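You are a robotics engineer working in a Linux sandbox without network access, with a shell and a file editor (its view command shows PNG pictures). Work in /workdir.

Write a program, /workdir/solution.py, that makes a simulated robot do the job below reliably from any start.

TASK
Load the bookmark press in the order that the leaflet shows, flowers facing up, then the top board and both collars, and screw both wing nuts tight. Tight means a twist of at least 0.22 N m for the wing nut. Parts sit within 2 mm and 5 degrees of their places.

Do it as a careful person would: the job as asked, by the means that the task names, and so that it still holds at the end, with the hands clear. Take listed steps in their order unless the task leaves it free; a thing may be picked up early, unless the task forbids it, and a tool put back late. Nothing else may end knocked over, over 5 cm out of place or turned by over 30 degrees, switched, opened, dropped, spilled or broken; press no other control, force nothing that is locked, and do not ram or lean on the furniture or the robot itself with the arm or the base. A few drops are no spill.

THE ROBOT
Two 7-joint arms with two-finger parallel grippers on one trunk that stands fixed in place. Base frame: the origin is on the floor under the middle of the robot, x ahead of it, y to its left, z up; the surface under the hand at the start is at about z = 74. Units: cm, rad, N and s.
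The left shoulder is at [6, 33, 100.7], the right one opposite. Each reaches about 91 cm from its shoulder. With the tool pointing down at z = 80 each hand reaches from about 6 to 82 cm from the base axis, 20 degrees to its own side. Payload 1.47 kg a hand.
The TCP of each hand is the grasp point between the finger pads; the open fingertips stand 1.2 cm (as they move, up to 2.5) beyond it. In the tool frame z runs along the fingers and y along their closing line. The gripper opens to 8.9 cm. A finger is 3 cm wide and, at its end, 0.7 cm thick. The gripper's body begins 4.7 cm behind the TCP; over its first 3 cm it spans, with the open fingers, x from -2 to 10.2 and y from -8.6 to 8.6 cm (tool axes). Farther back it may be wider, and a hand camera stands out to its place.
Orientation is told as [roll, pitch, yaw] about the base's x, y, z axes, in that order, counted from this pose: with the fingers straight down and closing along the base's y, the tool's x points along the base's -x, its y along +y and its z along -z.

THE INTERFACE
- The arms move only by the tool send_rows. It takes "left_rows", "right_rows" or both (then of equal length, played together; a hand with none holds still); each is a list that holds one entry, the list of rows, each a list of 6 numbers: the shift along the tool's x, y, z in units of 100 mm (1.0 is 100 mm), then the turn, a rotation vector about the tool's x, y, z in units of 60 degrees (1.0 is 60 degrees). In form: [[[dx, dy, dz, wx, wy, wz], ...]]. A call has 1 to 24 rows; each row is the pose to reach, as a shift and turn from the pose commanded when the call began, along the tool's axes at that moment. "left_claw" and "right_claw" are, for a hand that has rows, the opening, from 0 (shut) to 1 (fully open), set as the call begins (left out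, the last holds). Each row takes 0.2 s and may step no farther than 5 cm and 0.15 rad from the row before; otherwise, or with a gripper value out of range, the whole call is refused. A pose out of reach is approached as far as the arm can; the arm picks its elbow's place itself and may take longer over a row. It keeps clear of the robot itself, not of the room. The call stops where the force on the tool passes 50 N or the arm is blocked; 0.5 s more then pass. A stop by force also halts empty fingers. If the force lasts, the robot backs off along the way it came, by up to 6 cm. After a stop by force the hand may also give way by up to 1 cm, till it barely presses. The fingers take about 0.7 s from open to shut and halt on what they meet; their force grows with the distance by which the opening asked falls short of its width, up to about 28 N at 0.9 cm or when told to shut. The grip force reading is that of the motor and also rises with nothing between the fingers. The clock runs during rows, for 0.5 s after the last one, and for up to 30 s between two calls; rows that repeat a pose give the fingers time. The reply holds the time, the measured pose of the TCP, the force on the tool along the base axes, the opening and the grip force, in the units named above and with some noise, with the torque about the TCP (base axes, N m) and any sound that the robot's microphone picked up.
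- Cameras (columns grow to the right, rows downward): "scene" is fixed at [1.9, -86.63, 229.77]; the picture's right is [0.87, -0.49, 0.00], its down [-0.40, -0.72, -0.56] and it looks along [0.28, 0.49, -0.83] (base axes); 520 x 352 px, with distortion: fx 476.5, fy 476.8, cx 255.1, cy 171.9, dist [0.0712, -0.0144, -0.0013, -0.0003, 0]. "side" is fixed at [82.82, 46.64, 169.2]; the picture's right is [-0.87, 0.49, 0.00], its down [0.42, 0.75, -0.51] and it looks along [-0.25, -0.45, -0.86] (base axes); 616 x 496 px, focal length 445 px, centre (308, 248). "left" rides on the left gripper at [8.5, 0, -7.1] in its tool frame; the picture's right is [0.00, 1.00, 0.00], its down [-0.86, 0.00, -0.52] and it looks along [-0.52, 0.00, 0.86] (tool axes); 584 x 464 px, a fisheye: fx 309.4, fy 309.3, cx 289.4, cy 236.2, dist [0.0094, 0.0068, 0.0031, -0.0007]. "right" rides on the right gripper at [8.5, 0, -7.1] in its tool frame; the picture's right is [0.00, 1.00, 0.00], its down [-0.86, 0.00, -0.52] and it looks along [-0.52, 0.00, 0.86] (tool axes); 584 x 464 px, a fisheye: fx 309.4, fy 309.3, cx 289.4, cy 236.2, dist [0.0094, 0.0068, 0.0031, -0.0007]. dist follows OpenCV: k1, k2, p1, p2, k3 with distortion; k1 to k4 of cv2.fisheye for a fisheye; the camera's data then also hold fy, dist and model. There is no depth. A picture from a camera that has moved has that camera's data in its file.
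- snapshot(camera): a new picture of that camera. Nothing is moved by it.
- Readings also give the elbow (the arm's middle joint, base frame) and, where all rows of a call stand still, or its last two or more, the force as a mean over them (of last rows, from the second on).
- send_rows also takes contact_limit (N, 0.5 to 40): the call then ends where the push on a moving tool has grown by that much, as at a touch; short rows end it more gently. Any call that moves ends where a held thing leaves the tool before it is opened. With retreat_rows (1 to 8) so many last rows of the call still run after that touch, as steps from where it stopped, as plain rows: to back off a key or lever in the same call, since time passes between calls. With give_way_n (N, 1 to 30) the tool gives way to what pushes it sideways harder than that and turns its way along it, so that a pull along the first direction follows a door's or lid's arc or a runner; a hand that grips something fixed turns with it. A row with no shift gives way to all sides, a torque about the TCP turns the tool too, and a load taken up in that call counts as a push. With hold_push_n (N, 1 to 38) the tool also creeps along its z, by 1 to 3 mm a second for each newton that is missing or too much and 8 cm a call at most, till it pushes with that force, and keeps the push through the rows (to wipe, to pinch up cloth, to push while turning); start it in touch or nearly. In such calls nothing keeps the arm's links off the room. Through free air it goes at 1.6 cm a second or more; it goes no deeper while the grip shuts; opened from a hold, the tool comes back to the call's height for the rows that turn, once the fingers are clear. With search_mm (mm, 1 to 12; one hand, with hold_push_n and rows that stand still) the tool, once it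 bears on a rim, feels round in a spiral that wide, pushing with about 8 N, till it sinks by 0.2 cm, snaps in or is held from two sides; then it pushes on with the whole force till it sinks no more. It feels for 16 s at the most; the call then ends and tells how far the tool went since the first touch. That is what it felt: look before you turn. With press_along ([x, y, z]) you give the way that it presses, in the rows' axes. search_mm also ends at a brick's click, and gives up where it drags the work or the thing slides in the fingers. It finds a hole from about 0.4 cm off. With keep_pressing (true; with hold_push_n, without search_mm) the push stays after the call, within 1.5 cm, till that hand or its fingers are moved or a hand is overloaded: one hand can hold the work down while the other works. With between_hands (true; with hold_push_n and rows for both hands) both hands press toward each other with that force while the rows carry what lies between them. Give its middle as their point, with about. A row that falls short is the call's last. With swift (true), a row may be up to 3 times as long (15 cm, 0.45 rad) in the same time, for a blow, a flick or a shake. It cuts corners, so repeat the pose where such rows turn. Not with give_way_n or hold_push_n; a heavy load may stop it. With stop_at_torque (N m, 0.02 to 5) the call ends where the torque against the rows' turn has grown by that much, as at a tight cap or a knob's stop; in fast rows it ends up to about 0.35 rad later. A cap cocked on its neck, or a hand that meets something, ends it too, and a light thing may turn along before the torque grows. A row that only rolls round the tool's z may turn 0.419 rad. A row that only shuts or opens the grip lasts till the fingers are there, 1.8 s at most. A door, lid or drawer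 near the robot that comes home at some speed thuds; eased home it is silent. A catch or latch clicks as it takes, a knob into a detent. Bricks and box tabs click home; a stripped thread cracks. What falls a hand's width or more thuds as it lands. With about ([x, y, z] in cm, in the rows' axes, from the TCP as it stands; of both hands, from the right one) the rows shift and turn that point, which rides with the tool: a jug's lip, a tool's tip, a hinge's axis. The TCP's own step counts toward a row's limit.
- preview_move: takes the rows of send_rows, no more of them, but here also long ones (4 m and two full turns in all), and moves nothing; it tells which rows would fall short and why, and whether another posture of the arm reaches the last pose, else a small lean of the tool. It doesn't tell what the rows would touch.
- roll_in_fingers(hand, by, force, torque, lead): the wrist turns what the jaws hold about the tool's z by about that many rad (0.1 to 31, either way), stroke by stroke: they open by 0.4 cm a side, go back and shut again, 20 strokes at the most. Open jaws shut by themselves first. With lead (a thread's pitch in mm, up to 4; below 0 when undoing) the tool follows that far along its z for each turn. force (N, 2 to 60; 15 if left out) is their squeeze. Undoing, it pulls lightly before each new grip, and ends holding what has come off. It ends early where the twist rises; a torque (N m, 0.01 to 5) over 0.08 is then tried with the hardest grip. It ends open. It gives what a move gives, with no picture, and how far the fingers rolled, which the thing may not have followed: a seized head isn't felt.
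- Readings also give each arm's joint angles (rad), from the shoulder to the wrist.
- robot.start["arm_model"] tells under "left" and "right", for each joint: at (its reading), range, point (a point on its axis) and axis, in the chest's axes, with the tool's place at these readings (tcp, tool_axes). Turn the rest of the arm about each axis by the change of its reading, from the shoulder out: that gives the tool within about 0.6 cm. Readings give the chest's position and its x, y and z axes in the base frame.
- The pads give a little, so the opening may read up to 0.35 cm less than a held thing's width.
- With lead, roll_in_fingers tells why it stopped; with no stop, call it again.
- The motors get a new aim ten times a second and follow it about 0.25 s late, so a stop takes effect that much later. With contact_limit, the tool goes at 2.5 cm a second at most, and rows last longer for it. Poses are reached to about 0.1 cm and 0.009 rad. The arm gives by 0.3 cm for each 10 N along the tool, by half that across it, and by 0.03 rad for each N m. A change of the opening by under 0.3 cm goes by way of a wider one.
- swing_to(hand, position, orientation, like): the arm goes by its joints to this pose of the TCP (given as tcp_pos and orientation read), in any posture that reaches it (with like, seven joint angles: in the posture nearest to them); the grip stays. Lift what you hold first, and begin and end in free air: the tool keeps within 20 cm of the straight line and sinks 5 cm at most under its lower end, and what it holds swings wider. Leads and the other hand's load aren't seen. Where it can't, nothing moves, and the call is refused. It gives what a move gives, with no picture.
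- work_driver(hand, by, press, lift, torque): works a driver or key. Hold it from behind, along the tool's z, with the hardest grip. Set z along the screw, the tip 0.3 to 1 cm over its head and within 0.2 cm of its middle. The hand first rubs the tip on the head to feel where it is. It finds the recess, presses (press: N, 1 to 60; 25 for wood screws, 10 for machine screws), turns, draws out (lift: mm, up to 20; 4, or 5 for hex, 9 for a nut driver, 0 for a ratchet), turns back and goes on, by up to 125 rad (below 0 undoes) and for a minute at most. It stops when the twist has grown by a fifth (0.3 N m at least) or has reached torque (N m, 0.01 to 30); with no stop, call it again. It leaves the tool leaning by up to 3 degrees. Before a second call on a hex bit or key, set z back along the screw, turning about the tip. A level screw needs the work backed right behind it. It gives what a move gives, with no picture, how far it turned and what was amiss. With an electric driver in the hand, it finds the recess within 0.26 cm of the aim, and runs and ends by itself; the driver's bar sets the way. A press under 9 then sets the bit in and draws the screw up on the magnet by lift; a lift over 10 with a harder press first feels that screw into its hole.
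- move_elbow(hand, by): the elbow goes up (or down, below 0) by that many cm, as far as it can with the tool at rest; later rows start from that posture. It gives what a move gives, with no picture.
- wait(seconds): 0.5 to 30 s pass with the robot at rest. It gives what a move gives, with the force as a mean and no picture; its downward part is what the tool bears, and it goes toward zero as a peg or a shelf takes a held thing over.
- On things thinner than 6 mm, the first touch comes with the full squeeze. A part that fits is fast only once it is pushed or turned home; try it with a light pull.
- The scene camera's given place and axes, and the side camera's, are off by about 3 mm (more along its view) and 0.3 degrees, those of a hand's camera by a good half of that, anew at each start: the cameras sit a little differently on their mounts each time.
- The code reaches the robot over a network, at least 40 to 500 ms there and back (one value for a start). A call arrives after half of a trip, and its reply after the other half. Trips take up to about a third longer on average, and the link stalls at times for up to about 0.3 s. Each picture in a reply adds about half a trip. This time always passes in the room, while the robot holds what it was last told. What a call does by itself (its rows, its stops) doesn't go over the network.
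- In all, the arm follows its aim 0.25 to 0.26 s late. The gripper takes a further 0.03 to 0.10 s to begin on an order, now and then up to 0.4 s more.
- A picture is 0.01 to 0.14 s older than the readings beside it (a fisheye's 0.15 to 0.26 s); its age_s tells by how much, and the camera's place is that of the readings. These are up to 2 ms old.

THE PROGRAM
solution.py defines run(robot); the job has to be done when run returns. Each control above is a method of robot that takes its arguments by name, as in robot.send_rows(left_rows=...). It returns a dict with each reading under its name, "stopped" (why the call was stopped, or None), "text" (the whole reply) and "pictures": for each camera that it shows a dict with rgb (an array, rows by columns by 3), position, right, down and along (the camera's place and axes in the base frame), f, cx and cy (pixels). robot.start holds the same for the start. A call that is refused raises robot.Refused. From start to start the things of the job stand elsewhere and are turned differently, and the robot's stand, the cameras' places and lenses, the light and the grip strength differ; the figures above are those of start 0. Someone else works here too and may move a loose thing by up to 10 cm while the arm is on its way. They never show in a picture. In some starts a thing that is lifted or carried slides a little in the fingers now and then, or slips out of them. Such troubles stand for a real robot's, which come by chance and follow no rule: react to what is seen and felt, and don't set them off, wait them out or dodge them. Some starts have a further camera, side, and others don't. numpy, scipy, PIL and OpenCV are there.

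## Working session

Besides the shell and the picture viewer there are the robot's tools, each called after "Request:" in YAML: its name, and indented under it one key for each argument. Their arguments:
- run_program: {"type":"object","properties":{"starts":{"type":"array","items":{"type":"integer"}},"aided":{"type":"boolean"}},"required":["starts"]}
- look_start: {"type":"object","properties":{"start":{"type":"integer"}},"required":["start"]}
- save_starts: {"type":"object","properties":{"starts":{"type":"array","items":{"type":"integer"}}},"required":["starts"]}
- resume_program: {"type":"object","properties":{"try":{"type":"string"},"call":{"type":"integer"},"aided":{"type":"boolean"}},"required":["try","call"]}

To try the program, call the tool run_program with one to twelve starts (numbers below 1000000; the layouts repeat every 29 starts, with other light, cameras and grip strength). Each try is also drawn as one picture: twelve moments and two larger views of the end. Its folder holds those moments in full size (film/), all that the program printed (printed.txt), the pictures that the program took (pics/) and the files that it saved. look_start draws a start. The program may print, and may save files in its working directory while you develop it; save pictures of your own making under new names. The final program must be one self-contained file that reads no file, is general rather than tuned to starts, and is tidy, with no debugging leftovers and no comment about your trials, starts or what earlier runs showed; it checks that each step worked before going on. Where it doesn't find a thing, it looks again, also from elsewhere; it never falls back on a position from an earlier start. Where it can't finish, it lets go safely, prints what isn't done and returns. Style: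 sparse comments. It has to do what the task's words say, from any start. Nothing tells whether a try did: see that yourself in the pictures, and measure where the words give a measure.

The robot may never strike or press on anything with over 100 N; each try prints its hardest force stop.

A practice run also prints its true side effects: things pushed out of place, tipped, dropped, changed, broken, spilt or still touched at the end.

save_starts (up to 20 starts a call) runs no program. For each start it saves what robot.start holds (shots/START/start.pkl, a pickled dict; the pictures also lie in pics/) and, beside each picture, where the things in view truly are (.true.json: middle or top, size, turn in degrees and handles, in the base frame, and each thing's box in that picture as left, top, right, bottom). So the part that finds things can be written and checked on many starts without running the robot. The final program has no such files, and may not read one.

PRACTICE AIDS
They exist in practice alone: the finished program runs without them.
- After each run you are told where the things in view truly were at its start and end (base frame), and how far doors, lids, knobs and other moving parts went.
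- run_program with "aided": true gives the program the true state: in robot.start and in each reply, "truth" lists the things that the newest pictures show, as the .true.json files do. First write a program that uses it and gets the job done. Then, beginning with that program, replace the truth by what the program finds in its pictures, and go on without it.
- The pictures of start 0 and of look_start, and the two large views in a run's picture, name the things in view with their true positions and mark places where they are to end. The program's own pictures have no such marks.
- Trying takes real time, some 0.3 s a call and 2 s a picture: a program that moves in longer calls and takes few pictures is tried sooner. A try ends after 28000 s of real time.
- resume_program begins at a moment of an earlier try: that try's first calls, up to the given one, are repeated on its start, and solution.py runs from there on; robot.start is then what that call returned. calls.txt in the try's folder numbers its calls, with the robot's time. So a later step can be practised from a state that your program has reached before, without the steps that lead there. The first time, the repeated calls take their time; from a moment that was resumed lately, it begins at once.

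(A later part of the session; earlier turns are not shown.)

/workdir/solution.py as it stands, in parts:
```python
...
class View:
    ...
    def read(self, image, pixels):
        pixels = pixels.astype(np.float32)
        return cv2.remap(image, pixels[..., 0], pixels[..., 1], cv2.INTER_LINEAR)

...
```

```bash
cd /workdir; sed -n 1,480p src/d_job.py
```

```text
# ---------------------------------------------------------------- the job


class Job:
    def __init__(self, robot):
        self.robot = robot
        self.arms = [Arm(robot, side) for side in ("left", "right")]
        self.active = self.arms[0]
        self.loose, self.rests, self.leaflet, self.base = [], [], None, None
        self.layers, self.nudged = [], []
        self.on_stud = {-1: [], 1: []}
        self.steps = list(ORDER + ("collar", "collar", "nut", "nut"))

    # ---- the table and what is on it

    @property
    def load(self):
        return sum(SIZE[kind][2] for kind in self.layers)

    @property
    def top(self):
        return TABLE + SIZE["base"][2] + self.load

    def lid(self):
        """The uppermost flat part of the press."""
        kind = (["base"] + self.layers)[-1]
        return Thing(kind, self.base.pose.raised_to(self.top - SIZE[kind][2]))

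    def tip(self, end):
        return self.base.pose.at([end * STUD_X, 0, STUD_TOP])

    def cloud(self, without=None, press=True, small=True):
        """Points on everything that a hand could run into."""
        parts = [t.body() for t in self.loose if t is not without and (small or not t.small)] + [np.zeros((0, 3))]
        for rest in self.rests:
            parts.append(rest.pose.at(grid([-6.6, -5.8, 5.8, 6.6], np.linspace(-16.5, 16.5, 56), [RAIL_TOP])))
            parts.append(rest.pose.at(grid(np.linspace(-6, 6, 21), [-16.4, -15.8, -15.2, 15.2, 15.8, 16.4], [0.4])))
        if self.leaflet:
            face = grid(np.linspace(0, 1, 30), np.linspace(-21, 21, 43))
            parts.append(self.leaflet.at(np.c_[13.4 * face[:, 0], face[:, 1], 26.5 * face[:, 0]]))
            parts.append(self.leaflet.at(grid(np.linspace(0, 19.3, 30), [-21, 21], [0.4])))
        if self.base and press:
            if without is not self.base:
                face = self.lid().body()[::2] * [1, 1, 0]
                parts += [self.base.body()] + [face + z * UP for z in np.linspace(TABLE, self.top - 0.15, 7)]
            for end, fitted in self.on_stud.items():
                radius, top = ((0.3, STUD_TOP), (1.0, STUD_TOP), (1.9, STUD_TOP + 2.1))[len(fitted)]
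                parts += [self.base.pose.at(arc(end * STUD_X, z, radius, 12)[0]) for z in np.arange(top, 2, -0.7)]
        return np.concatenate(parts)

    def on_press(self, plate):
        return norm(self.base.pose.local(plate.pose.p)[:2]) < 1.0 and plate.pose.p[2] < self.top + 0.5

    def crowds_press(self, thing):
        return self.base.covers(thing.body(), 2.0).any()

    def spot_loose(self, view, spotters=(spot_small,)):
        """The collars and nuts that are on the table or on the top board, and not on a stud."""
        found, closed = [], "board" in self.layers
        for part in (part for spot in spotters for part in spot(view)):
            rises = np.linspace(1, self.top - TABLE + 2.5 * closed, 6)[:, None]
            sight = part.pose.p + rises * (view.camera.p - part.pose.p) / (view.camera.p[2] - TABLE)
            if self.open_ground(part) and not self.base.covers(sight, 0.2).any():
                found.append(part)
        for part in (part for spot in spotters if closed for part in spot(view, self.top)):
            if self.lid().covers(part.pose.p) and all(norm((part.pose.p - self.tip(end))[:2]) > (1, 1.5, 3)[len(fitted)]
                                                      for end, fitted in self.on_stud.items()):
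                found.append(part)
        return distinct(found)

    def merge(self, sightings):
        """One part for each place at which some were seen, of the kind that most sightings give."""
        things = []
        for best in distinct(sightings):
            group = [s for s in sightings if same_place(s, best)]
            kind = max({s.kind for s in group}, key=lambda k: sum(s.score for s in group if s.kind == k))
            thing = max((s for s in group if s.kind == kind), key=lambda s: s.score)
            things.append(Thing(kind, thing.pose, sum(s.score for s in group if s.kind == kind)))
        return things

    def notice(self, found):
        """Takes sightings into the list of loose parts."""
        for thing in found:
            twins = [t for t in self.loose
                     if same_place(t, thing) and (t.kind == thing.kind or t.small or coincide(t, thing))]
            mistaken = any(t.kind != thing.kind and t.score > thing.score for t in twins)
            if not mistaken and (thing.small or not self.on_press(thing)):
                self.loose = [t for t in self.loose if t not in twins] + [thing]

    def forget(self, thing):
        self.loose = [t for t in self.loose if t is not thing]

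    def parts(self, kind):
        return sorted((t for t in self.loose if t.kind.endswith(kind)), key=lambda t: -t.score)

    def open_ground(self, thing):
        if self.leaflet and (abs(self.leaflet.local(thing.pose.p)[:2] - [20, 0]) < [20, 21.5]).all():
            return False
        return not any(t.covers(thing.pose.p, 0.5) for t in self.loose if not t.small)

    def lookouts(self, arm):
        return [pointing_down([x, y * arm.sign, 104], 0, lean)
                for x, y, lean in ((47, 36, 0.1), (66, 36, 0.45), (64, 9, 0.45), (47, 9, 0.1))]

    def survey(self):
        """Finds everything, and calibrates both hand cameras on the plates."""
        views, close, plates, bases = [], [], [], []
        for arm in self.arms:
            arm.swing_home()
        for arm in self.arms:
            for pose in self.lookouts(arm):
                self.travel(arm, pose)
                views.append(arm.look())
                plates += spot_plates(views[-1])
                bases += spot_press(views[-1])
            middle = min([t.pose.p for t in plates] or [pose.p], key=lambda p: norm(p[:2] - [52, 28 * arm.sign]))
            for twist, z in ((-2.1, 92), (0, 88), (2.1, 92)):
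                self.travel(arm, pointing_down([*middle[:2], z], arm.bearing(middle) + twist))
                close.append(arm.look())
                plates += spot_plates(close[-1])
        plates = self.merge(plates)
        bases = [b for b in self.merge(bases) if not any(same_place(b, t) for t in plates)]
        self.base = max(bases, key=lambda t: t.score, default=None)
        views, wide = views + close, views
        on_rails = [Thing(t.kind, level(*t.pose.p[:2], TABLE + RAIL_TOP, t.pose.yaw)) for t in plates
                    if t.kind != "board" and abs(t.pose.p[2] - TABLE - RAIL_TOP) < 0.7 and t.pose.tilt < 0.1]
        calibrate(views, on_rails + [self.base] * bool(self.base))
        self.loose = plates = [lay_flat(views, refine(views, t, LOOSE)) for t in plates]
        self.rests, self.leaflet = spot_rests(wide, plates), spot_leaflet(wide)
        if not self.base:
            self.find_base()
        self.loose += self.merge([part for view in wide for part in self.spot_loose(view)])
        debug_world(self)  #DBG

    def views_round(self, about):
        """Pictures of a place from three sides."""
        arm = min(self.arms, key=lambda a: norm(about - a.shoulder))
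        for turn, height in ((0, 22), (1.2, 26), (-1.2, 26)):
            for lean in np.arange(0, 0.9, 0.15):
                head = arm.bearing(about) + (0 if lean else turn)
                place = np.r_[about[:2], TABLE + height] - 28 * lean * heading(head + turn / 3)
                pose = pointing_down(place, head, lean)
                if arm.reaches(pose.p, pose.R) and clearance(pose, hand_boxes(FULL_OPENING), self.cloud()) > 2:
                    self.travel(arm, pose)
                    yield arm.look()
                    break

    def sweep(self, about=None):
        """Pictures of the table: first from round about a place, then of all of it."""
        if about is not None:
            yield from self.views_round(about)
        for shift in ([0, 0, 0], [-6, 7, -7]):
            for arm in sorted(self.arms, key=lambda a: a is not self.active):
                for pose in self.lookouts(arm):
                    self.travel(arm, pose.moved(vec(*shift) * [1, arm.sign, 1]))
                    yield arm.look()

    def spot_base(self, view):
        top = (self.lid().kind, self.lid().pose.p[2]) if self.base else ()
        found = [t for t in spot_press(view, *top) if not any(same_place(t, other) for other in self.loose)]
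        if found:
            self.adopt_base(found[0].pose)
        return bool(found)

    def find_base(self):
        for view in self.sweep(self.base and self.base.pose.p):
            if self.spot_base(view):
                return
        raise Trouble("the press base is nowhere to be seen")

    def adopt_base(self, pose):
        if self.base and pose.R[:, 0] @ self.base.pose.R[:, 0] < 0:
            pose = pose * level(0, 0, 0, np.pi)
        self.base = Thing("base", level(*pose.p[:2], TABLE, pose.yaw))

    def search(self, kind, about=None):
        """Looks about until one more part of that kind is known."""
        count, small = len(self.parts(kind)), kind in ("collar", "nut")
        if about is not None and not small:
            plates = spot_fallen(list(self.views_round(about)), kind, about)
            self.loose += [t for t in plates if not (self.on_press(t) or any(coincide(t, u) for u in self.loose))][:1]
        views = self.sweep(about if small else None)
        while len(self.parts(kind)) <= count and (view := next(views, None)):
            self.notice(self.spot_loose(view, (spot_small, spot_toppled)) if small else spot_plates(view))
        debug("searched", kind, [(t.pose.p, t.pose.tilt, t.score) for t in self.parts(kind)])  #DBG
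        if not self.parts(kind):
            raise Trouble(f"no {kind} is to be seen")

    # ---- getting about

    def route(self, arm, target):
        """The corners of a way up, across and down, no higher than it takes to pass over everything."""
        start, cloud = arm.aim, self.cloud()
        boxes = hand_boxes(arm.opening if arm.held else FULL_OPENING, arm.held)
        best = (-1, None)
        for back, z in itertools.product((0, 10), min(start.p[2], target.p[2]) + np.arange(0, 20, 1.5)):
            ends = [pose.raised_to(max(z, pose.p[2])) for pose in (start, target)]
            if back:
                ends[1:1] = [end.moved(-back * heading(arm.bearing(end.p))) for end in ends]
            way = [pose for a, b in zip(ends, ends[1:]) for pose in [a] + arm.steps(a, b, 1.5)]
            gap = min(clearance(pose, boxes, cloud) for pose in way)
            gap = min(gap, min(pose.at(finger_corners(arm.opening))[:, 2].min() for pose in way) - TABLE)
            best = max(best, (gap, ends), key=lambda b: b[0])
            if gap > 1.1:
                break
        corners = [start]
        for corner in best[1]:
            if min(norm(corner.p - other.p) + turn_between(corner, other) for other in (corners[-1], target)) > 0.01:
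                corners.append(corner)
        return corners[1:] + [target]

    def travel(self, arm, target):
        """Sends the other arm home and brings this one to the target, an empty hand open. False if it falls short."""
        if self.active is not arm:
            self.travel(self.active, self.active.home)
        self.active = arm
        for again in (False, True):
            if again:
                arm.rise(3)
            if again or arm.elbow_sag > 0.7:
                arm.raise_elbow()
            if not arm.go(*self.route(arm, target), opening=None if arm.held else FULL_OPENING):
                return True
        return False

    def arrive(self, arm, target):
        if not self.travel(arm, target):
            arm.dead_ends.append(target)
            raise Unreached

    # ---- choosing a grip

    def takes(self, thing, plain, without=None):
        """The (arm, grip) pairs that get hold of the part where it lies, the best first."""
        ways, places, turns = grips(thing.kind)
        p, R = thing.pose.at(places), thing.pose.R @ turns
        allowed, options = np.array([way.plain or not plain for way in ways]), []
        for arm in self.arms:
            usable = allowed & arm.reaches(p, R) & arm.reaches(p + 5 * UP, R)
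            effort = 0.12 * abs(arm.twist(p, R)) + 0.015 * norm(p - arm.shoulder) + 0.3 * (arm is not self.active)
            options += [(ways[i].cost + effort[i], arm, ways[i]) for i in np.flatnonzero(usable)]
        cloud = self.cloud(without or thing)
        for _, arm, grip in sorted(options, key=lambda option: option[0]):
            if thing.pose.at(grip.feet)[:, 2].min() > TABLE:
                hand = hand_boxes(grip.opening) + hand_boxes(grip.width)
                if arm.can_be_at(thing.pose * grip.pose, 5, hand, cloud, 0.2):
                    yield arm, grip

    def seats(self, kind):
        """The poses that the part may end in."""
        base, top = self.base.pose, self.top - TABLE
        if kind not in ("collar", "nut"):
            return [base * level(0, 0, top, yaw) for yaw in (0, np.pi)]
        return [base * level(end * STUD_X, 0, top + (kind == "nut"), yaw) for end, fitted in self.on_stud.items()
                if len(fitted) == (kind == "nut") for yaw in np.arange(12) * np.pi / 6]

    def seat_for(self, arm, kind, held):
        """The seat that this arm gets to best with the part as it is held, or None."""
        cloud, boxes = self.cloud(press=False), hand_boxes(FULL_OPENING)
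        tools = [seat * held.inv() for seat in self.seats(kind)]
        for tool in sorted(tools, key=lambda t: abs(arm.twist(t.p, t.R)) + 0.05 * norm(t.p - arm.shoulder)):
            seat, turns = tool * held, either_way(0.8, 1.6) if kind == "nut" else [0]
            if all(arm.can_be_at(tool.turned(turn), TIP_Z + 1.5 - seat.p[2], boxes, cloud, 0.8) for turn in turns):
                return seat
        return None

    def straight_way(self, thing):
        """An arm and grip with which the part goes from where it lies onto the press."""
        return next(((arm, grip) for arm, grip in self.takes(thing, True)
                     if not thing.toppled and self.seat_for(arm, thing.kind, grip.pose.inv())), None)

    def free_places(self, arm):
        """The places at which the held part can be put down, the nearest first."""
        held, cloud, now = arm.held, self.cloud(), arm.pose * arm.held.pose
        spots = grid(np.arange(38, 74, 3), np.arange(-54, 55, 3), [TABLE], np.arange(12) * np.pi / 6)
        places = [level(*spot) for spot in spots]
        if not held.small:
            places += [rest.pose * level(*at) for rest in self.rests for at in grid([0], SLOTS, [RAIL_TOP], [0, np.pi])]
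        places.sort(key=lambda at: norm(at.p - now.p) + 4 * abs(wrap(at.yaw - now.yaw)) - 12 * (at.p[2] > TABLE))
        hand = hand_boxes(arm.opening + 1.5)
        for margin, place in itertools.product((1.5, 0.5), places):
            tool, (x, y, _) = place * held.pose.inv(), held.put(place).body(30).T
            near = min(norm((place.p - other.shoulder)[:2]) for other in self.arms) < 69
            if near and x.min() > 35 and abs(y).max() < 57 and arm.reaches(tool.p, tool.R):
                lift, gap = (0.3, 0.15) if place.p[2] > TABLE else (0, margin)
                roomy = room_round(held.put(place.moved(lift * UP)), cloud) > gap
                if roomy and arm.can_be_at(tool.moved(0.3 * UP), 4, hand, cloud):
                    yield place

    # ---- taking and putting down

    def sight_toppled(self, arm, thing):
        """Only from right above can a part on its side be told from one that stands."""
        here, z = arm.aim, thing.pose.p[2]
        above = (pointing_down(thing.pose.p + 11 * UP, arm.bearing(here.p), lean) * Pose([-8.5, 0, 0]) for lean in (0, 0.5))
        self.arrive(arm, max(above, key=lambda pose: min(1, arm.spare_reach(pose.p, pose.R))))
        view = arm.look()
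        self.arrive(arm, here)
        found = distinct(spot_small(view, z) + spot_toppled(view, z))
        debug("overhead", [(t.kind, t.pose.p, t.pose.yaw, t.score) for t in found])  #DBG
        return next((t for t in found if t.kind == thing.kind and same_place(t, thing)), None)

    def recognise(self, arm, thing):
        """The part as the hand's camera shows it, if it is about where it was thought to be."""
        if thing.toppled:
            return self.sight_toppled(arm, thing)
        views, reaches = [arm.look()], (12, 9, 7, 5, 4, 3, 2, 2)
        if thing.small:
            found = [t for t in spot_small(views[0], thing.pose.p[2]) if t.kind == thing.kind and same_place(t, thing)]
            fits = (fit_small(views[0], thing.kind, t.pose.p, (7, 7, 5, 4, 3, 2, 2)) for t in found + [thing])
            return next((fit for fit in fits if support(views[0], fit).get(0, 0) > 0.6), None)
        if thing is self.base:
            return self.base if self.sight_press(views[0]) else None
        seen = lay_flat(views, refine(views, thing, LOOSE, reaches))
        if seen.pose.tilt > 0.01 or not borne_out(views[0], seen):
            here, across = arm.aim, heading(seen.pose.yaw + np.pi / 2)
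            self.travel(arm, here.moved(4 * UP + 5 * across * np.sign(across @ (arm.shoulder - here.p))))
            views.append(arm.look())
            self.arrive(arm, here)
            seen = best_fit(views, [seen, thing], reaches)
        debug_seen(views[0], thing, seen)  #DBG
        thing.face_down &= plate_kind(views[0], seen.pose, seen.size[2]) != thing.kind
        return seen if any(borne_out(view, seen) for view in views) else None

    def plate_in_hand(self, arm, view):
        """Measures how the held plate sits in the fingers. False if the picture doesn't show it there."""
        tries = grid([0, -1, 1, -2, 2], [0, -0.35, 0.35], [0, -0.12, 0.12, -0.3, 0.3])
        best, pivot = (0.0, None), Pose([0, 0, arm.held.pose.p[2]])
        for x, z, pitch in sorted(tries, key=lambda t: norm(t / [1, 0.35, 0.12])):
            guess = view.tool * pivot * Pose([x, 0, z], rot(0, pitch, 0)) * pivot.inv() * arm.held.pose
            fit = refine([view], Thing(arm.held.kind, guess), IN_JAWS, (9, 7, 5, 4, 3, 2, 2))
            shares = list(support(view, fit).values()) or [0]
            best = max(best, (0.7 * np.mean(shares) + 0.3 * min(shares), fit), key=lambda b: b[0])
            if best[0] > 0.75:
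                break
        if best[0] > 0.5:
            arm.held.pose = view.tool.inv() * best[1].pose
        debug_held(arm, view, best)  #DBG
        return best[0] > 0.5

    def small_in_hand(self, arm, view, first=False):
        """Measures where the held collar or nut sits. False if it has slid, for one picture can't tell which way."""
        guess = Thing(arm.held.kind, view.tool * arm.held.pose)
        fit = refine([view], guess, upright(0.3, 0.1), (6, 5, 4, 3, 2, 2))
        change = fit.pose.p - guess.pose.p
        steady = norm(change) < (0.35 if first else 0.16) and support(view, fit).get(0, 0) > 0.6
        debug("small", fit.kind, arm.held.pose.p, (view.tool.inv() * fit.pose).p, support(view, fit), steady)  #DBG
        if steady:
            arm.held.pose = view.tool.inv() * fit.pose.moved(0 * change if first else -0.5 * change)
        else:  #DBG
            debug_draw(view, fit, "small")  #DBG
        return steady

    def in_hand(self, arm, view):
        seen = self.small_in_hand(arm, view) if arm.held.small else self.plate_in_hand(arm, view)
        if not seen:
            arm.check_hold()
        return seen

    def approach(self, arm, thing, tool):
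        """Looks at the part from over the tool's pose. False if it lies so differently that it needs a new plan."""
        before, hand, cloud = thing.pose, hand_boxes(FULL_OPENING), self.cloud(thing)
        height = next((z for z in (5, 6.5) if clearance(tool.moved(z * UP), hand, cloud) > 0.4), 8)
        self.arrive(arm, tool.moved(height * UP))
        seen = self.recognise(arm, thing)
        if not seen:
            self.forget(thing)
            raise Lost(before.p)
        period = {"collar": 1e-6, "toppled nut": 2 * np.pi}.get(thing.kind, np.pi)
        yaw = before.yaw + wrap(seen.pose.yaw - before.yaw, period)
        thing.pose = seen.pose * level(0, 0, 0, yaw - seen.pose.yaw)
        change = before.inv() * thing.pose
        return norm(change.p) < 0.5 and norm(rotvec(change.R)) < (0.2 if thing.small else 0.05)

    def grasp(self, arm, grip, thing):
        """Shuts the fingers on the part. False if that has to be planned anew."""
        if not self.approach(arm, thing, thing.pose * grip.pose):
            return False
        tool = thing.pose * grip.pose
        arm.go(tool.moved((thing.size[2] + 1.2) * UP), opening=grip.opening, stride=1.5)
        if not (arm.feel_to(tool) and arm.pose.p[2] > tool.p[2] + 0.25):
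            if arm.shut_on(grip):
                return True
            arm.set_jaws(grip.opening)
        arm.go(tool.moved(5 * UP))
        return False

    def lift(self, arm, thing):
        """Lifts the part that the fingers have just shut on; they have centred it, and squared a plate."""
        held = arm.pose.inv() * thing.pose
        if not thing.small:
            bite, across = Pose([0, 0, held.p[2]]), held.R[:, 1] * np.sign(held.R[1, 1])
            held = bite * Pose([0, 0, 0], rot_onto(across, vec(0, 1, 0))) * bite.inv() * held
        held.p[1] = 0
        arm.held, arm.held_width = thing.put(held), arm.opening
        self.forget(thing)
        if thing.small:
            self.small_in_hand(arm, arm.look(), first=True)
        on_studs = any(thing.covers(self.tip(end)) for end in (-1, 1))
        arm.rise(TIP_Z + 3 - thing.pose.p[2] if on_studs else 2.5, stride=1.0)
        if not thing.small:
            self.in_hand(arm, arm.look())

    def set_down(self, arm, place):
        self.arrive(arm, (place * arm.held.pose.inv()).moved(2 * UP))
        if not arm.held.small:
            self.in_hand(arm, arm.look())
        tool = place * arm.held.pose.inv()
        arm.go(tool.moved(1.5 * UP))
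        arm.feel_to(tool.moved(-0.1 * UP), limit=3)
        self.loose.append(arm.held.put(place))
        arm.let_go(arm.opening + 1.5)
        arm.rise(4, stride=2)

    def restage(self, arm):
        """Puts the held part down, if it can be at a place from which it goes straight onto the press."""
        places = itertools.islice(self.free_places(arm), 300)
        handy = (place for place in places if self.straight_way(arm.held.put(place)))
        place = next(handy, None) or next(self.free_places(arm), None)
        debug("restage", place and place.p)  #DBG
        if not place:
            raise Trouble(f"there is no room to put the {arm.held.kind} down")
        self.set_down(arm, place)

    def stand_up(self, arm, grip, thing):
        """Lifts a part that lay on its side, tilts the hand till it is nearly upright, and puts it down."""
        lean = -0.35 if grip.head and thing.kind == "toppled nut" else 1.0
        tool = pointing_down([0, 0, 0], 0, lean)
        foot = tool.at([0, 0, fingertip(arm.opening) - 0.7]) * [1, 1, 0]
        foot[2] = tool.at(finger_corners(arm.opening))[:, 2].min() - 0.1
        arm.held, arm.held_width = Thing(thing.kind.split()[1], tool.inv() * level(*foot, np.pi / 2), 1), arm.opening
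        self.forget(thing)
        arm.rise(4, stride=1.0)
        self.restage(arm)

    def turn_over(self, arm):
        """Holds the plate up on end for the other hand to take from behind. Gives the arm that then has it."""
        other, plate = self.arms[arm is self.arms[0]], arm.held
        held = plate.pose * level(0, 0, 0, np.pi * (plate.pose.R[0, 0] < 0))
        front = pointing_down([42, 0, 100], -arm.sign * np.pi / 2, np.pi / 2) * Pose([0, 0, 2], rot(np.pi, 0, 0))
        self.arrive(arm, front * held.inv())
        back, offset = arm.pose * held * Pose([0, 0, plate.size[2]], rot(np.pi, 0, 0)), held.inv().p[0]
        grip = Grip(plate.kind, 0, 0, offset=offset - np.copysign(4.6, offset), depth=plate.size[2] + 0.4)
        ready, tool = (back * Pose([0, 0, gap]) * grip.pose for gap in (8, 0))
        taken = not (other.go(ready) or other.feel_to(tool)) and other.shut_on(grip)
        debug("handover", taken, other.pose.p - tool.p, other.opening)  #DBG
        if taken:
            other.held, other.held_width = Thing(plate.kind, other.pose.inv() * back, plate.score), other.opening
        keeper, self.active = (other, arm) if taken else (arm, other)
        self.active.let_go(FULL_OPENING)
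        self.active.go(self.active.aim * Pose([0, 0, -12]))
        return keeper

    def drags(self, thing):
        """Ways to draw a part under the fingertips to where it is easy to grip: (arm, tool poses, its last place)."""
        cloud, flat = self.cloud(thing), level(*thing.pose.p[:2], TABLE, thing.pose.yaw)
        hand = hand_boxes(0 if thing.small else 2)
        offsets, slides = ([0], [0]) if thing.small else (either_way(6.5), either_way(6, 11, 16))
        moves = grid([3, 5, 7, 9, 12, 15], np.arange(16) * np.pi / 8, offsets, slides)
        for far, way, x, slide in sorted(moves, key=lambda move: move[0] + abs(move[3])):
            path = [Thing(thing.kind, pose) for pose in trail(flat, x, slide * flat.R[:, 0], far * heading(way))]
            if np.diff([part.covers(cloud).sum() for part in path[::3]]).max() > 0 or room_round(path[-1], cloud) < 1:
                continue
            if not any(grip.cost < 2.5 for _, grip in itertools.islice(self.takes(path[-1], False, thing), 1)):
                continue
            for lean, turn, arm in itertools.product((0, 0.35, 0.65, 0.95), either_way(0.5, 1.57), self.arms):
                tool = pointing_down(thing.pose.at([x, 0, thing.size[2]]), arm.bearing(flat.p) + turn, lean)
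                tool = tool * Pose([1.5 * (lean > 0), 0, -fingertip(2)])
                tools = [part.pose * flat.inv() * tool for part in path]
                sunk = tools[-1].moved((TABLE - thing.pose.p[2]) * UP)
                if all(arm.can_be_at(pose, 5, hand, cloud) for pose in (tool, tools[10], sunk)):
                    debug("drag", thing.kind, thing.pose.p, thing.pose.tilt, slide, far, way, x, lean, turn, arm.side, path[-1].pose.p, path[-1].pose.yaw)  #DBG
                    yield arm, tools, path[-1].pose
                    break

    def shoves(self, thing):
        """Ways to push a part along from one of its ends, past the press if it leans on that. As for drags."""
        flat, half = Thing(thing.kind, level(*thing.pose.p[:2], TABLE, thing.pose.yaw)), thing.size[0] / 2
        cloud = self.cloud(thing)
        for spare_small, far, end in grid([True, False], [10, 7, 13], [-1, 1]):
```

```bash
cd /workdir; sed -n 480,900p src/d_job.py; cat dev/x_topple.py
```

```text
        for spare_small, far, end in grid([True, False], [10, 7, 13], [-1, 1]):
            goal = Thing(thing.kind, flat.pose * Pose([-end * far, 0, 0]))
            obstacles = ((self.cloud(thing, False, spare_small), 0.5), (self.cloud(thing, small=False), -1.8))
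            if goal.body(9)[:, 0].min() < 27 or any(goal.covers(*o).sum() > flat.covers(*o).sum() for o in obstacles):
                continue
            for aside, turn, arm in itertools.product(either_way(0.7, 1.4, 2.1), (1.57, -1.57, 0, 3.14), self.arms):
                ends = [[end * x, aside, fingertip(0)] for x in (half + 2.5, half + 1 - far)]
                tools = [pointing_down(p, flat.pose.yaw + turn) for p in np.linspace(*flat.pose.at(ends), 21)]
                if all(arm.can_be_at(tool, 5, hand_boxes(0), cloud) for tool in tools[::4]):
                    debug("shove", thing.kind, thing.pose.p, thing.pose.tilt, far, end, aside, turn, arm.side, goal.pose.p)  #DBG
                    yield arm, tools + tools[-3:-2], goal.pose
                    break

    def nudge(self, thing, patience):
        """Drags or shoves an awkward part in a way not yet tried on it as it lies. False if there is none."""
        tried = [means for means, before in self.nudged if coincide(before, thing)]
        leaning = thing.pose.tilt > 0.05 and self.crowds_press(thing)
        for means in sorted((self.shoves, self.drags) if leaning else (self.drags, self.shoves), key=tried.count):
            count, dragging = tried.count(means), means == self.drags
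            for arm, tools, goal in itertools.islice(means(thing), count, patience):
                if not self.approach(arm, thing, tools[0]):
                    return True
                arm.set_jaws(2 if dragging and not thing.small else 0)
                arm.go(tools[0].moved(1.5 * UP), stride=1)
                arm.feel_to(tools[0].moved((-1.0 if dragging else -0.2) * UP), limit=2)
                arm.play([tool.raised_to(arm.aim.p[2]) for tool in tools[:1] * 2 + tools],
                         hold_push_n=4 if dragging else 2, press_along=(-UP @ arm.aim.R).tolist())
                arm.rise(5, stride=1)
                self.nudged.append((means, thing))
                self.forget(thing)
                raise Lost(goal.p)
        return False

    def fetch(self, kind):
        """Ends with such a part in a hand that can fit it, after putting it down nearer if need be."""
        for attempt in range(12):
            parts = self.parts(kind)[:self.steps.count(kind)]
            if not parts:
                self.search(kind)
                continue
            parts = [t for t in parts if not t.small and self.crowds_press(t)] or parts
            plans = [(*way, t) for t in parts for way in [self.straight_way(t)] if way]
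            straight = bool(plans)
            plans = plans or [(*way, t) for t in parts for way in itertools.islice(self.takes(t, False), 1)]
            arm, grip, thing = min(plans, key=lambda plan: plan[1].cost + 0.3 * (plan[0] is not self.active),
                                   default=(None, None, parts[0]))
            awkward = not grip or attempt > 7 or (grip.cost > 3.5 and not thing.small)
            if awkward and self.nudge(thing, 1 if grip else 4):
                continue
            if not grip:
                raise Trouble(f"the {kind} lies where no grip gets it")
            debug("fetch", kind, thing.pose.p, arm.side, straight, "cost", grip.cost, "skew", grip.skew, grip.pose.p)  #DBG
            if not self.grasp(arm, grip, thing):
                continue
            if thing.toppled:
                self.stand_up(arm, grip, thing)
                continue
            self.lift(arm, thing)
            if straight and not thing.face_down:
                return arm
            self.restage(self.turn_over(arm) if straight else arm)
        raise Trouble(f"the {kind} could not be gripped")

    # ---- the press

    def stud_reach(self, base):
        """The reach to spare for a hand upright over the farther stud."""
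        tools = [pointing_down(base.at([end * STUD_X, 0, STUD_TOP + 4.3]), 0) for end in (-1, 1)]
        return min(max(arm.spare_reach(tool.p, tool.R) for arm in self.arms) for tool in tools)

    def draw_press_near(self):
        """Slides the press a little toward the robot if a stud is out of reach."""
        for _ in range(4):
            if self.stud_reach(self.base.pose) > 1.2:
                return
            cloud, start = self.cloud(press=False), self.base.pose
            goals = [level(*start.p + far * heading(way), start.yaw + turn) for far, way, turn in
                     grid([1, 2, 3, 4, 6, 9], np.arange(16) * np.pi / 8, np.linspace(-0.3, 0.3, 7))]
            goals.sort(key=lambda g: norm(g.p - start.p) + 8 * abs(wrap(g.yaw - start.yaw)))
            goals = (g for g in goals if self.stud_reach(g) > 2 and room_round(Thing("base", g), cloud) > 0.5)
            goal = next(goals, None)
            way = goal and next(((arm, grip) for arm, grip in self.takes(self.base, False) if not grip.skew
                                 and arm.can_be_at(goal * grip.pose, 5, hand_boxes(FULL_OPENING), cloud)), None)
            if not way:
                break
            arm, grip = way
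            debug("draw", start.p, start.yaw, goal.p, goal.yaw, arm.side, grip.cost, grip.pose.p)  #DBG
            if self.grasp(arm, grip, self.base):
                arm.go(goal * self.base.pose.inv() * arm.aim, stride=0.5)
                arm.set_jaws(FULL_OPENING)
                self.adopt_base(goal)
                arm.rise(8)
                self.locate_press(arm)
        raise Trouble("the studs are out of reach")

    def sight_tip(self, view, end):
        tip = spot_tip(view, self.tip(end))
        if tip is not None:
            self.base.pose = self.base.pose.moved(tip - self.tip(end))
        return tip is not None

    def sight_press(self, view):
        """Measures the press anew, first by its uppermost part and then by its studs. False if it isn't there."""
        lid = refine([view], self.lid(), FLAT, (9, 7, 5, 4, 3, 2, 2))
        debug("lid", lid.kind, self.lid().pose.local(lid.pose.p), wrap(lid.pose.yaw - self.base.pose.yaw), support(view, lid), plate_kind(view, lid.pose, lid.size[2]))  #DBG
        if edge_share(view, lid) < 0.6 or not looks_like(view, lid):
            debug_draw(view, lid, "lid")  #DBG
            return False
        before = self.base.pose  #DBG
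        ends = [[-STUD_X, 0, 0], [STUD_X, 0, 0]]
        if norm(lid.pose.at(ends) - self.lid().pose.at(ends)).max() > 0.25:
            self.adopt_base(lid.pose)
        near = np.sign(self.base.pose.local(view.camera.p)[0])
        if norm((view.camera.p - self.tip(near))[:2]) < 4:
            self.sight_tip(view, near)
        if not self.on_stud[-1] + self.on_stud[1]:
            studs = refine([view], Thing("studs", self.base.pose), upright(0.1, 0.01), (4, 3, 3, 2, 2))
            debug("studs", before.local(studs.pose.at(ends)) - ends, support(view, studs))  #DBG
            self.adopt_base(studs.pose)
        return True

    def overlook(self, arm, aside=0.0):
        """A picture along the press, with the camera over one of its studs or that far to the side."""
        poses = []
        for back, side, turn in grid([0, 4, 8], [-aside, aside], [0, np.pi]):
            p = self.base.pose.at([0.3 * aside * np.cos(turn), side, STUD_TOP + 4.5 + 0.5 * aside])
            poses.append(pointing_down(p - back * heading(arm.bearing(p)), self.base.pose.yaw + turn))
        self.travel(arm, min(poses, key=lambda pose: 99 * (not arm.reaches(pose.p, pose.R))
                             + norm(pose.p - arm.aim.p) + 20 * turn_between(pose, arm.aim)))
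        view = arm.look()
        if arm.held:
            view.hide(Thing(arm.held.kind, view.tool * arm.held.pose).body(9, 0.2))
        return view

    def locate_press(self, arm):
        """Looks at the press, past any part in the hand, and searches for it if it has been moved."""
        view = self.overlook(arm, 12.0 if arm.held and not arm.held.small else 0.0)
        if not (self.sight_press(view) or self.spot_base(view)):
            if arm.held:
                self.restage(arm)
            self.find_base()

    # ---- plates

    def stack(self, arm):
        """Slips the held plate over the studs and lets it go on the stack. False if it needs a new grip."""
        kind, located = arm.held.kind, False
        for attempt in range(8):
            seat = arm.held and self.seat_for(arm, kind, arm.held.pose)
            if not seat:
                break
            on_base, before = self.base.pose.inv() * seat, arm.held.pose
            self.arrive(arm, seat.raised_to(TIP_Z + 0.9) * before.inv())
            view = arm.look()
            if not self.in_hand(arm, view):
                break
            if norm(arm.held.pose.p - before.p) > 0.25 or turn_between(arm.held.pose, before) > 0.03:
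                continue
            aligned = self.sight_tip(view, np.sign(self.base.pose.local(view.camera.p)[0])) or located
            if aligned and self.thread_on(arm, self.base.pose * on_base):
                arm.let_go(6.8)
                if not self.landed(arm, kind):
                    raise Lost(seat.p)
                return True
            if attempt % 2 or not aligned:
                self.locate_press(arm)
                located = True
        return False

    def thread_on(self, arm, seat):
        """Lowers the plate down the studs. False, with the plate clear of them, if it catches."""
        before = arm.held.pose
        over, entered = (seat.raised_to(TIP_Z + gap) * before.inv() for gap in (0.5, -1.5))
        if norm((over.p - arm.aim.p)[:2]) + 9 * turn_between(over, arm.aim) > 0.3:
            arm.go(over.moved(0.3 * UP), stride=1)
        caught = arm.feel_to(over, entered, limit=2.5)
        self.in_hand(arm, arm.look())
        change = before.inv() * arm.held.pose
        if caught or norm(rotvec(change.R)) > 0.04 or abs(change.p[2]) > 0.5:
            debug("caught", (arm.pose * arm.held.pose).p[2] - TIP_Z, change.p, rotvec(change.R))  #DBG
            arm.go(over.moved(1.5 * UP), stride=1)
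            return False
        lowest = min(arm.pose.at(finger_corners(arm.opening))[:, 2].min() - 0.1, (arm.pose * arm.held.pose).p[2])
        arm.feel_to(arm.aim.moved((seat.p[2] - lowest) * UP))
        return True

    def landed(self, arm, kind):
        """Whether such a plate is now seen on top of the stack."""
        self.layers.append(kind)
        for aside in (0, 4):
            view = self.overlook(arm, aside)
            if self.sight_press(view) and plate_kind(view, self.lid().pose, SIZE[kind][2]):
                return True
        self.layers.pop()
        return False

    # ---- collars and nuts

    def on_tip(self, arm, end, twist, held):
        """The upright tool's pose when the part that it holds at `held` rests on the stud's tip."""
        R = pointing_down(self.tip(end), arm.bearing(self.tip(end)) + twist).R
        return Pose(self.tip(end) - R @ held, R)

    def look_at_stud(self, arm, end):
        tool = self.on_tip(arm, end, 0.0, vec(7.5, 0, 4.1))
        self.arrive(arm, tool)
        return arm.look()

    def touch_stud(self, arm, end, twist, depth):
        """Lowers the held part onto the stud, by `depth` at most. Gives the tool's pose at the tip, or None."""
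        for _ in range(3):
            if not arm.held or not self.can_fit(arm, end):
                break
            view = self.look_at_stud(arm, end)
            if not self.in_hand(arm, view):
                break
            if not self.sight_tip(view, end):
                self.locate_press(arm)
                continue
            tool = self.on_tip(arm, end, twist, arm.held.pose.p)
            arm.go(tool.moved(1.3 * UP), tool.moved(0.5 * UP), stride=2)
            if not self.in_hand(arm, arm.look()):
                break
            tool = self.on_tip(arm, end, twist, arm.held.pose.p)
            arm.feel_to(tool.moved(0.3 * UP), tool.moved(-depth * UP), limit=3)
            debug("touch", arm.held.kind, arm.pose.p - tool.p)  #DBG
            if arm.pose.p[2] > tool.p[2] - 0.12:
                arm.wriggle()
                debug("wriggled", arm.pose.p - tool.p)  #DBG
            return tool
        return None

    def can_fit(self, arm, end):
        tool = self.on_tip(arm, end, 0.0, vec(0, 0, 4))
        return arm.reaches(tool.p, tool.R, 0.3)

    def free_stud(self, arm):
        """The stud that the held part is to go on."""
        seat = self.seat_for(arm, arm.held.kind, arm.held.pose)
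        return seat and int(np.sign(self.base.pose.local(seat.p)[0]))

    def stud_is_at(self, end, p):
        """The press slides with a part that is on its stud."""
        self.base.pose = self.base.pose.moved((p - self.tip(end)) * [1, 1, 0])

    def fit_collar(self, arm):
        end, depth = self.free_stud(arm), TIP_Z - self.top
        for _ in range(4):
            tool = end and self.touch_stud(arm, end, 0.0, depth + 0.1)
            if not tool:
                break
            if 0.3 < tool.p[2] - arm.pose.p[2] < depth - 0.2:
                arm.feel_to(arm.aim.raised_to(tool.p[2] - depth - 0.1), limit=3)
            if tool.p[2] - arm.pose.p[2] > depth - 0.6:
                self.stud_is_at(end, arm.pose.at(arm.held.pose.p))
                arm.let_go(4)
                if not self.collar_landed(arm, end):
                    raise Lost(self.tip(end))
                return True
            arm.go(tool.moved(1.3 * UP), stride=1)
        return False

    def collar_landed(self, arm, end):
        """Whether a collar is now seen round the stud."""
        arm.go(arm.aim.raised_to(TIP_Z + 4.1))
        for _ in range(2):
            view = self.look_at_stud(arm, end)
            found = self.sight_tip(view, end)
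            seat = self.base.pose * Pose([end * STUD_X, 0, self.top - TABLE])
            collar = refine([view], Thing("collar", seat), FLAT, (5, 4, 3, 2, 2))
            debug("collar landed", found, collar.pose.p - seat.p, support(view, collar))  #DBG
            if found and norm(collar.pose.p - seat.p) < 0.25 and support(view, collar).get(0, 0) > 0.6:
                self.on_stud[end].append("collar")
                return True
            debug_draw(view, collar, "collar")  #DBG
            self.locate_press(arm)
        return False

    def fit_nut(self, arm):
        """Starts the held nut on a stud, where it has caught when half a turn draws it down, and screws it tight."""
        end = self.free_stud(arm)
        for _ in range(4):
            tool = end and self.touch_stud(arm, end, np.pi / 2, 0.5)
            if not tool:
                break
            arm.roll(np.pi, 0.14, hold_push_n=3, stop_at_torque=0.15)
            debug("nut sunk", arm.pose.p - tool.p)  #DBG
            if 0.13 < tool.p[2] - arm.pose.p[2] < 0.6:
                nut = Thing("nut", (arm.pose * arm.held.pose).raised_to(TIP_Z - LEAD_IN - PITCH / 2))
                arm.held = None
                self.on_stud[end].append("nut")
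                self.screw_down(arm, end, nut)
                self.tighten(arm, end, nut)
                return True
            arm.roll(-np.pi, 0.14)
            arm.go(tool.moved(1.3 * UP), stride=1)
        return False

    def take_wings(self, arm, end, nut):
        """Lets go of the nut, turns back if the wrist needs room, and shuts the fingers on the wings."""
        for again in (False, True, True):
            arm.ease_off()
            arm.roll(-np.pi * (arm.twist(arm.aim.p, arm.aim.R) < -0.7), 0.41, pause=3, opening=7.0)
            view = arm.look()
            guess = Thing("nut", nut.pose * level(0, 0, 0, again * wing_yaw(view, nut)))
            seen = refine([view], guess, upright(0.3, 0.3), (7, 6, 5, 4, 3, 2, 2))
            debug("nutfit", seen.pose.p, seen.pose.p - nut.pose.p, "dyaw", wrap(seen.pose.yaw - nut.pose.yaw, np.pi), support(view, seen))  #DBG
            if support(view, seen).get(0, 0) > 0.6:
                nut.pose = seen.pose
            self.stud_is_at(end, nut.pose.p)
            head = arm.aim.yaw + wrap(nut.pose.yaw - arm.aim.yaw, np.pi)
            arm.go(pointing_down(nut.pose.p + (HUB_TOP + fingertip(0.3) + 0.3) * UP, head))
            arm.set_jaws(0)
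            if 0.05 < arm.opening < 0.6:
                return
        self.on_stud[end].pop()
        arm.set_jaws(7.0)
        raise Lost(nut.pose.p)

    def turn_nut(self, arm, nut, angle, step, **options):
        """Turns the nut, and counts how far down the thread it has gone."""
        before = arm.pose.yaw
        arm.roll(angle, step, **options)
        turned = wrap(before - arm.pose.yaw - angle / 2) + angle / 2
        nut.pose = level(*nut.pose.p[:2], nut.pose.p[2] - PITCH * turned / (2 * np.pi), arm.pose.yaw)

    def screw_down(self, arm, end, nut):
        """Runs the nut down to its collar by half turns, with a light hand."""
        for _ in range(20):
            self.take_wings(arm, end, nut)
            gap = nut.pose.p[2] - self.top - SIZE["collar"][2]
            if gap < 0.02:
                return
            room = min(np.pi, arm.twist(arm.aim.p, arm.aim.R) + 2.4, 2 * np.pi * gap / PITCH)
            self.turn_nut(arm, nut, room, 0.14, hold_push_n=1.5, stop_at_torque=0.08)
            debug("STROKE z", nut.pose.p[2], "by hand", arm.pose.p[2] - fingertip(arm.opening) - HUB_TOP, arm.reply["stopped"])  #DBG
        raise Trouble("a wing nut binds on its stud")

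    def tighten(self, arm, end, nut):
        """Turns the nut on in small steps. A push down and toward its middle keeps the press from turning along."""
        inward, twists = -4 * end * self.base.pose.R[:, 0], [0.0]
        while len(twists) < 50 and np.mean(twists[-2:]) < TIGHT and sum(t > 0.2 for t in twists) < 10:
            if arm.twist(arm.aim.p, arm.aim.R) < (-2.3 if twists[-1] > 0.1 else -1.2):
                self.take_wings(arm, end, nut)
            for push in (6, 12, 18, 25, 25) if arm.push < 25 else ():
                arm.bear_down(push, inward * push / 25)
            self.turn_nut(arm, nut, 0.12 if twists[-1] > 0.1 or len(twists) < 3 else 0.3, 0.05, hold_push_n=25)
            moving = arm.reading("wrist_torque")[2]  #DBG
            arm.bear_down(25, inward)
            twists.append(arm.reading("wrist_torque")[2])
            debug("TIGHT", len(twists), twists[-1], moving, "F", self.base.pose.R.T @ arm.reading("ft_force") * [end, 1, 1], "z", nut.pose.p[2], "by hand", arm.pose.p[2] - fingertip(arm.opening) - HUB_TOP, "op", arm.opening)  #DBG
        arm.ease_off()
        arm.set_jaws(7.0)
        arm.rise(4)
        if np.mean(twists[-3:]) < 0.28:
            raise Trouble("a wing nut would not tighten")
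        debug("base before", self.base.pose.p, np.degrees(self.base.pose.yaw))  #DBG
        self.locate_press(arm)
        debug("base after", self.base.pose.p, np.degrees(self.base.pose.yaw))  #DBG

    # ---- all of it

    def fell_into_place(self, kind, where):
        ends = [end for end in (-1, 1) if norm((where - self.tip(end))[:2]) < 1 and not self.on_stud[end]]
        if kind == "collar":
            return any(self.collar_landed(self.active, end) for end in ends)
        return kind != "nut" and norm((where - self.base.pose.p)[:2]) < 1 and self.landed(self.active, kind)

    def install(self, kind):
        fit = {"collar": self.fit_collar, "nut": self.fit_nut}.get(kind, self.stack)
        for _ in range(16):
            try:
                if self.active.held:
                    self.restage(self.active)
                self.draw_press_near()
                if fit(self.fetch(kind)):
                    debug("DONE", kind)  #DBG
                    return
            except Unreached:
                debug("UNREACHED", kind)  #DBG
                continue
            except Lost as lost:
                debug("LOST", kind, lost.args[0])  #DBG
                if self.fell_into_place(kind, lost.args[0]):
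                    return
                self.search(kind, lost.args[0])
        raise Trouble(f"the {kind} would not go on")

    def withdraw(self):
        """Puts down what is still held and takes the hand away."""
        arm = next((arm for arm in self.arms if arm.held), self.active)
        with contextlib.suppress(Trouble, Lost, Unreached):
            if arm.held:
                self.restage(arm)
        with contextlib.suppress(Lost):
            if arm.held:
                arm.feel_to(arm.aim.raised_to(TABLE))
        arm.let_go(max(arm.opening + 1.5, 5.0))
        arm.rise(4)
        self.travel(arm, arm.home)


def run(robot):
    job = debug_start(Job(robot))
    try:
        job.survey()
        while job.steps:
            job.install(job.steps[0])
            job.steps.pop(0)
    except (Trouble, Unreached, robot.Refused) as trouble:
        print(f"Not done: {', '.join(job.steps)} ({trouble})")
    job.withdraw()
_T = dict(last=None, spare=[])
def _start_no():
    import re
    m = re.search(r'start(\d+)', os.getcwd())
    return int(m.group(1)) if m else 1
def _look(self):
    r = self.robot.snapshot(camera=self.side); debug_look(self)
    tr = r.get('truth') or []
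    tr = tr.get('things', tr) if isinstance(tr, dict) else tr
    s = [(t['name'][-3:], [round(c, 2) for c in t['centre']], round(t.get('yaw', 0))) for t in tr if t['name'] in ('wing nut', 'brass collar') and all(norm(np.array(t['centre'][:2]) - p[:2]) > 1 for p in _T['spare'])]
    if s and s != _T['last']: debug('TRUTH', s); _T['last'] = s
    return View(r["pictures"][self.side], self.fix, self.pose, self.opening)
Arm.look = _look
_parts = Job.parts
Job.parts = lambda self, kind: [t for t in _parts(self, kind) if all(norm((t.pose.p - p)[:2]) > 1 for p in _T['spare'])]
def get(job, kind):
    for _ in range(8):
        try:
            if job.active.held: job.restage(job.active)
            return job.fetch(kind)
        except Unreached: debug('UNREACHED')
        except Lost as lost:
            debug('LOST', kind, lost.args[0]); job.search(kind, lost.args[0])
    raise Trouble('gave up')
def run(robot):
    job = debug_start(Job(robot)); rng = np.random.default_rng(_start_no()); job.survey(); job.draw_press_near()
    smalls = [t for t in job.loose if t.small]
    todo = [('nut', 4), ('collar', 3), ('nut', 4), ('collar', 3)]; used = []
    for kind, n in todo:
        job.on_stud = {e: ['collar'] * (kind == 'nut') for e in (-1, 1)}
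        mine = [t for t in smalls if t.kind == kind and not any(t is u for u in used)]
        if not mine: continue
        used.append(mine[0]); _T['spare'] = [t.pose.p for t in job.loose if t.small and t is not mine[0]]
        try:
            for i in range(n + 1):
                arm = get(job, kind); debug('GOT', kind, i)
                if i == n: job.restage(arm); break
                cloud = job.cloud(); spots = grid(np.arange(38, 74, 2.), np.arange(-30, 31, 2.), [TABLE]); spots = spots[norm((spots - arm.shoulder)[:, :2]) < 66]
                room = np.array([norm((cloud - s)[:, :2]).min() for s in spots]); spots = spots[room > min(7, .8 * room.max())]
                s = spots[rng.integers(len(spots))]; d = heading(rng.uniform(0, 6.28)); h = rng.uniform(5, 13)
                tool = pointing_down(s + (h + 2.7) * UP, arm.bearing(s) + rng.uniform(-1.5, 1.5))
                if not job.travel(arm, tool.moved(-5 * d + max(0, 8 - h) * UP)): continue
                held, arm.held = arm.held, None; v = rng.uniform(0, 3)
                arm.play([arm.aim.moved(k * v * d) for k in (1, 2, 3, 4)], opening=8.8); arm.rest(1.5)
                debug('INJECT', kind, s, 'h', h, 'v', v)
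                job.search(kind, s)
        except (Trouble, robot.Refused) as t:
            print('FAILED', kind, i, t); debug('FAILED', kind, t)
    job.withdraw()
```

```bash
cd /workdir; mkdir -p dev/src_draft && cp src/*.py dev/src_draft/ && cp dev/src_v7/*.py src/ && cat dev/build.py && python dev/build.py final && wc -l solution.py && awk 'length>120' solution.py; grep -n -i "debug\|DBG" solution.py; python -c "import ast;ast.parse(open('solution.py').read())"; cp solution.py dev/final_v7.py; tail -15 solution.py; df -h /workdir | tail -1
```

```text
import sys,glob,re
src=''.join(open(f).read() for f in sorted(glob.glob('/workdir/src/*.py')))
if 'final' in sys.argv:
    src=''.join(l for l in src.splitlines(True) if '#DBG' not in l).replace('debug_start(Job(robot))','Job(robot)')
    assert 'debug' not in src
else:
    src+=open('/workdir/dev/debug.py').read()
    for f in sys.argv[1:]: src+='\n'+open(f).read()
open('/workdir/solution.py','w').write(src); compile(src,'s','exec'); print(src.count('\n'),'lines')
1749 lines
1749 solution.py
        arm.let_go(max(arm.opening + 1.5, 5.0))
        arm.rise(4)
        self.travel(arm, arm.home)


def run(robot):
    job = Job(robot)
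    try:
        job.survey()
        while job.steps:
            job.install(job.steps[0])
            job.steps.pop(0)
    except (Trouble, Unreached, robot.Refused) as trouble:
        print(f"Not done: {', '.join(job.steps)} ({trouble})")
    job.withdraw()
/dev/vda        252G  6.3G   75G   8% /
```

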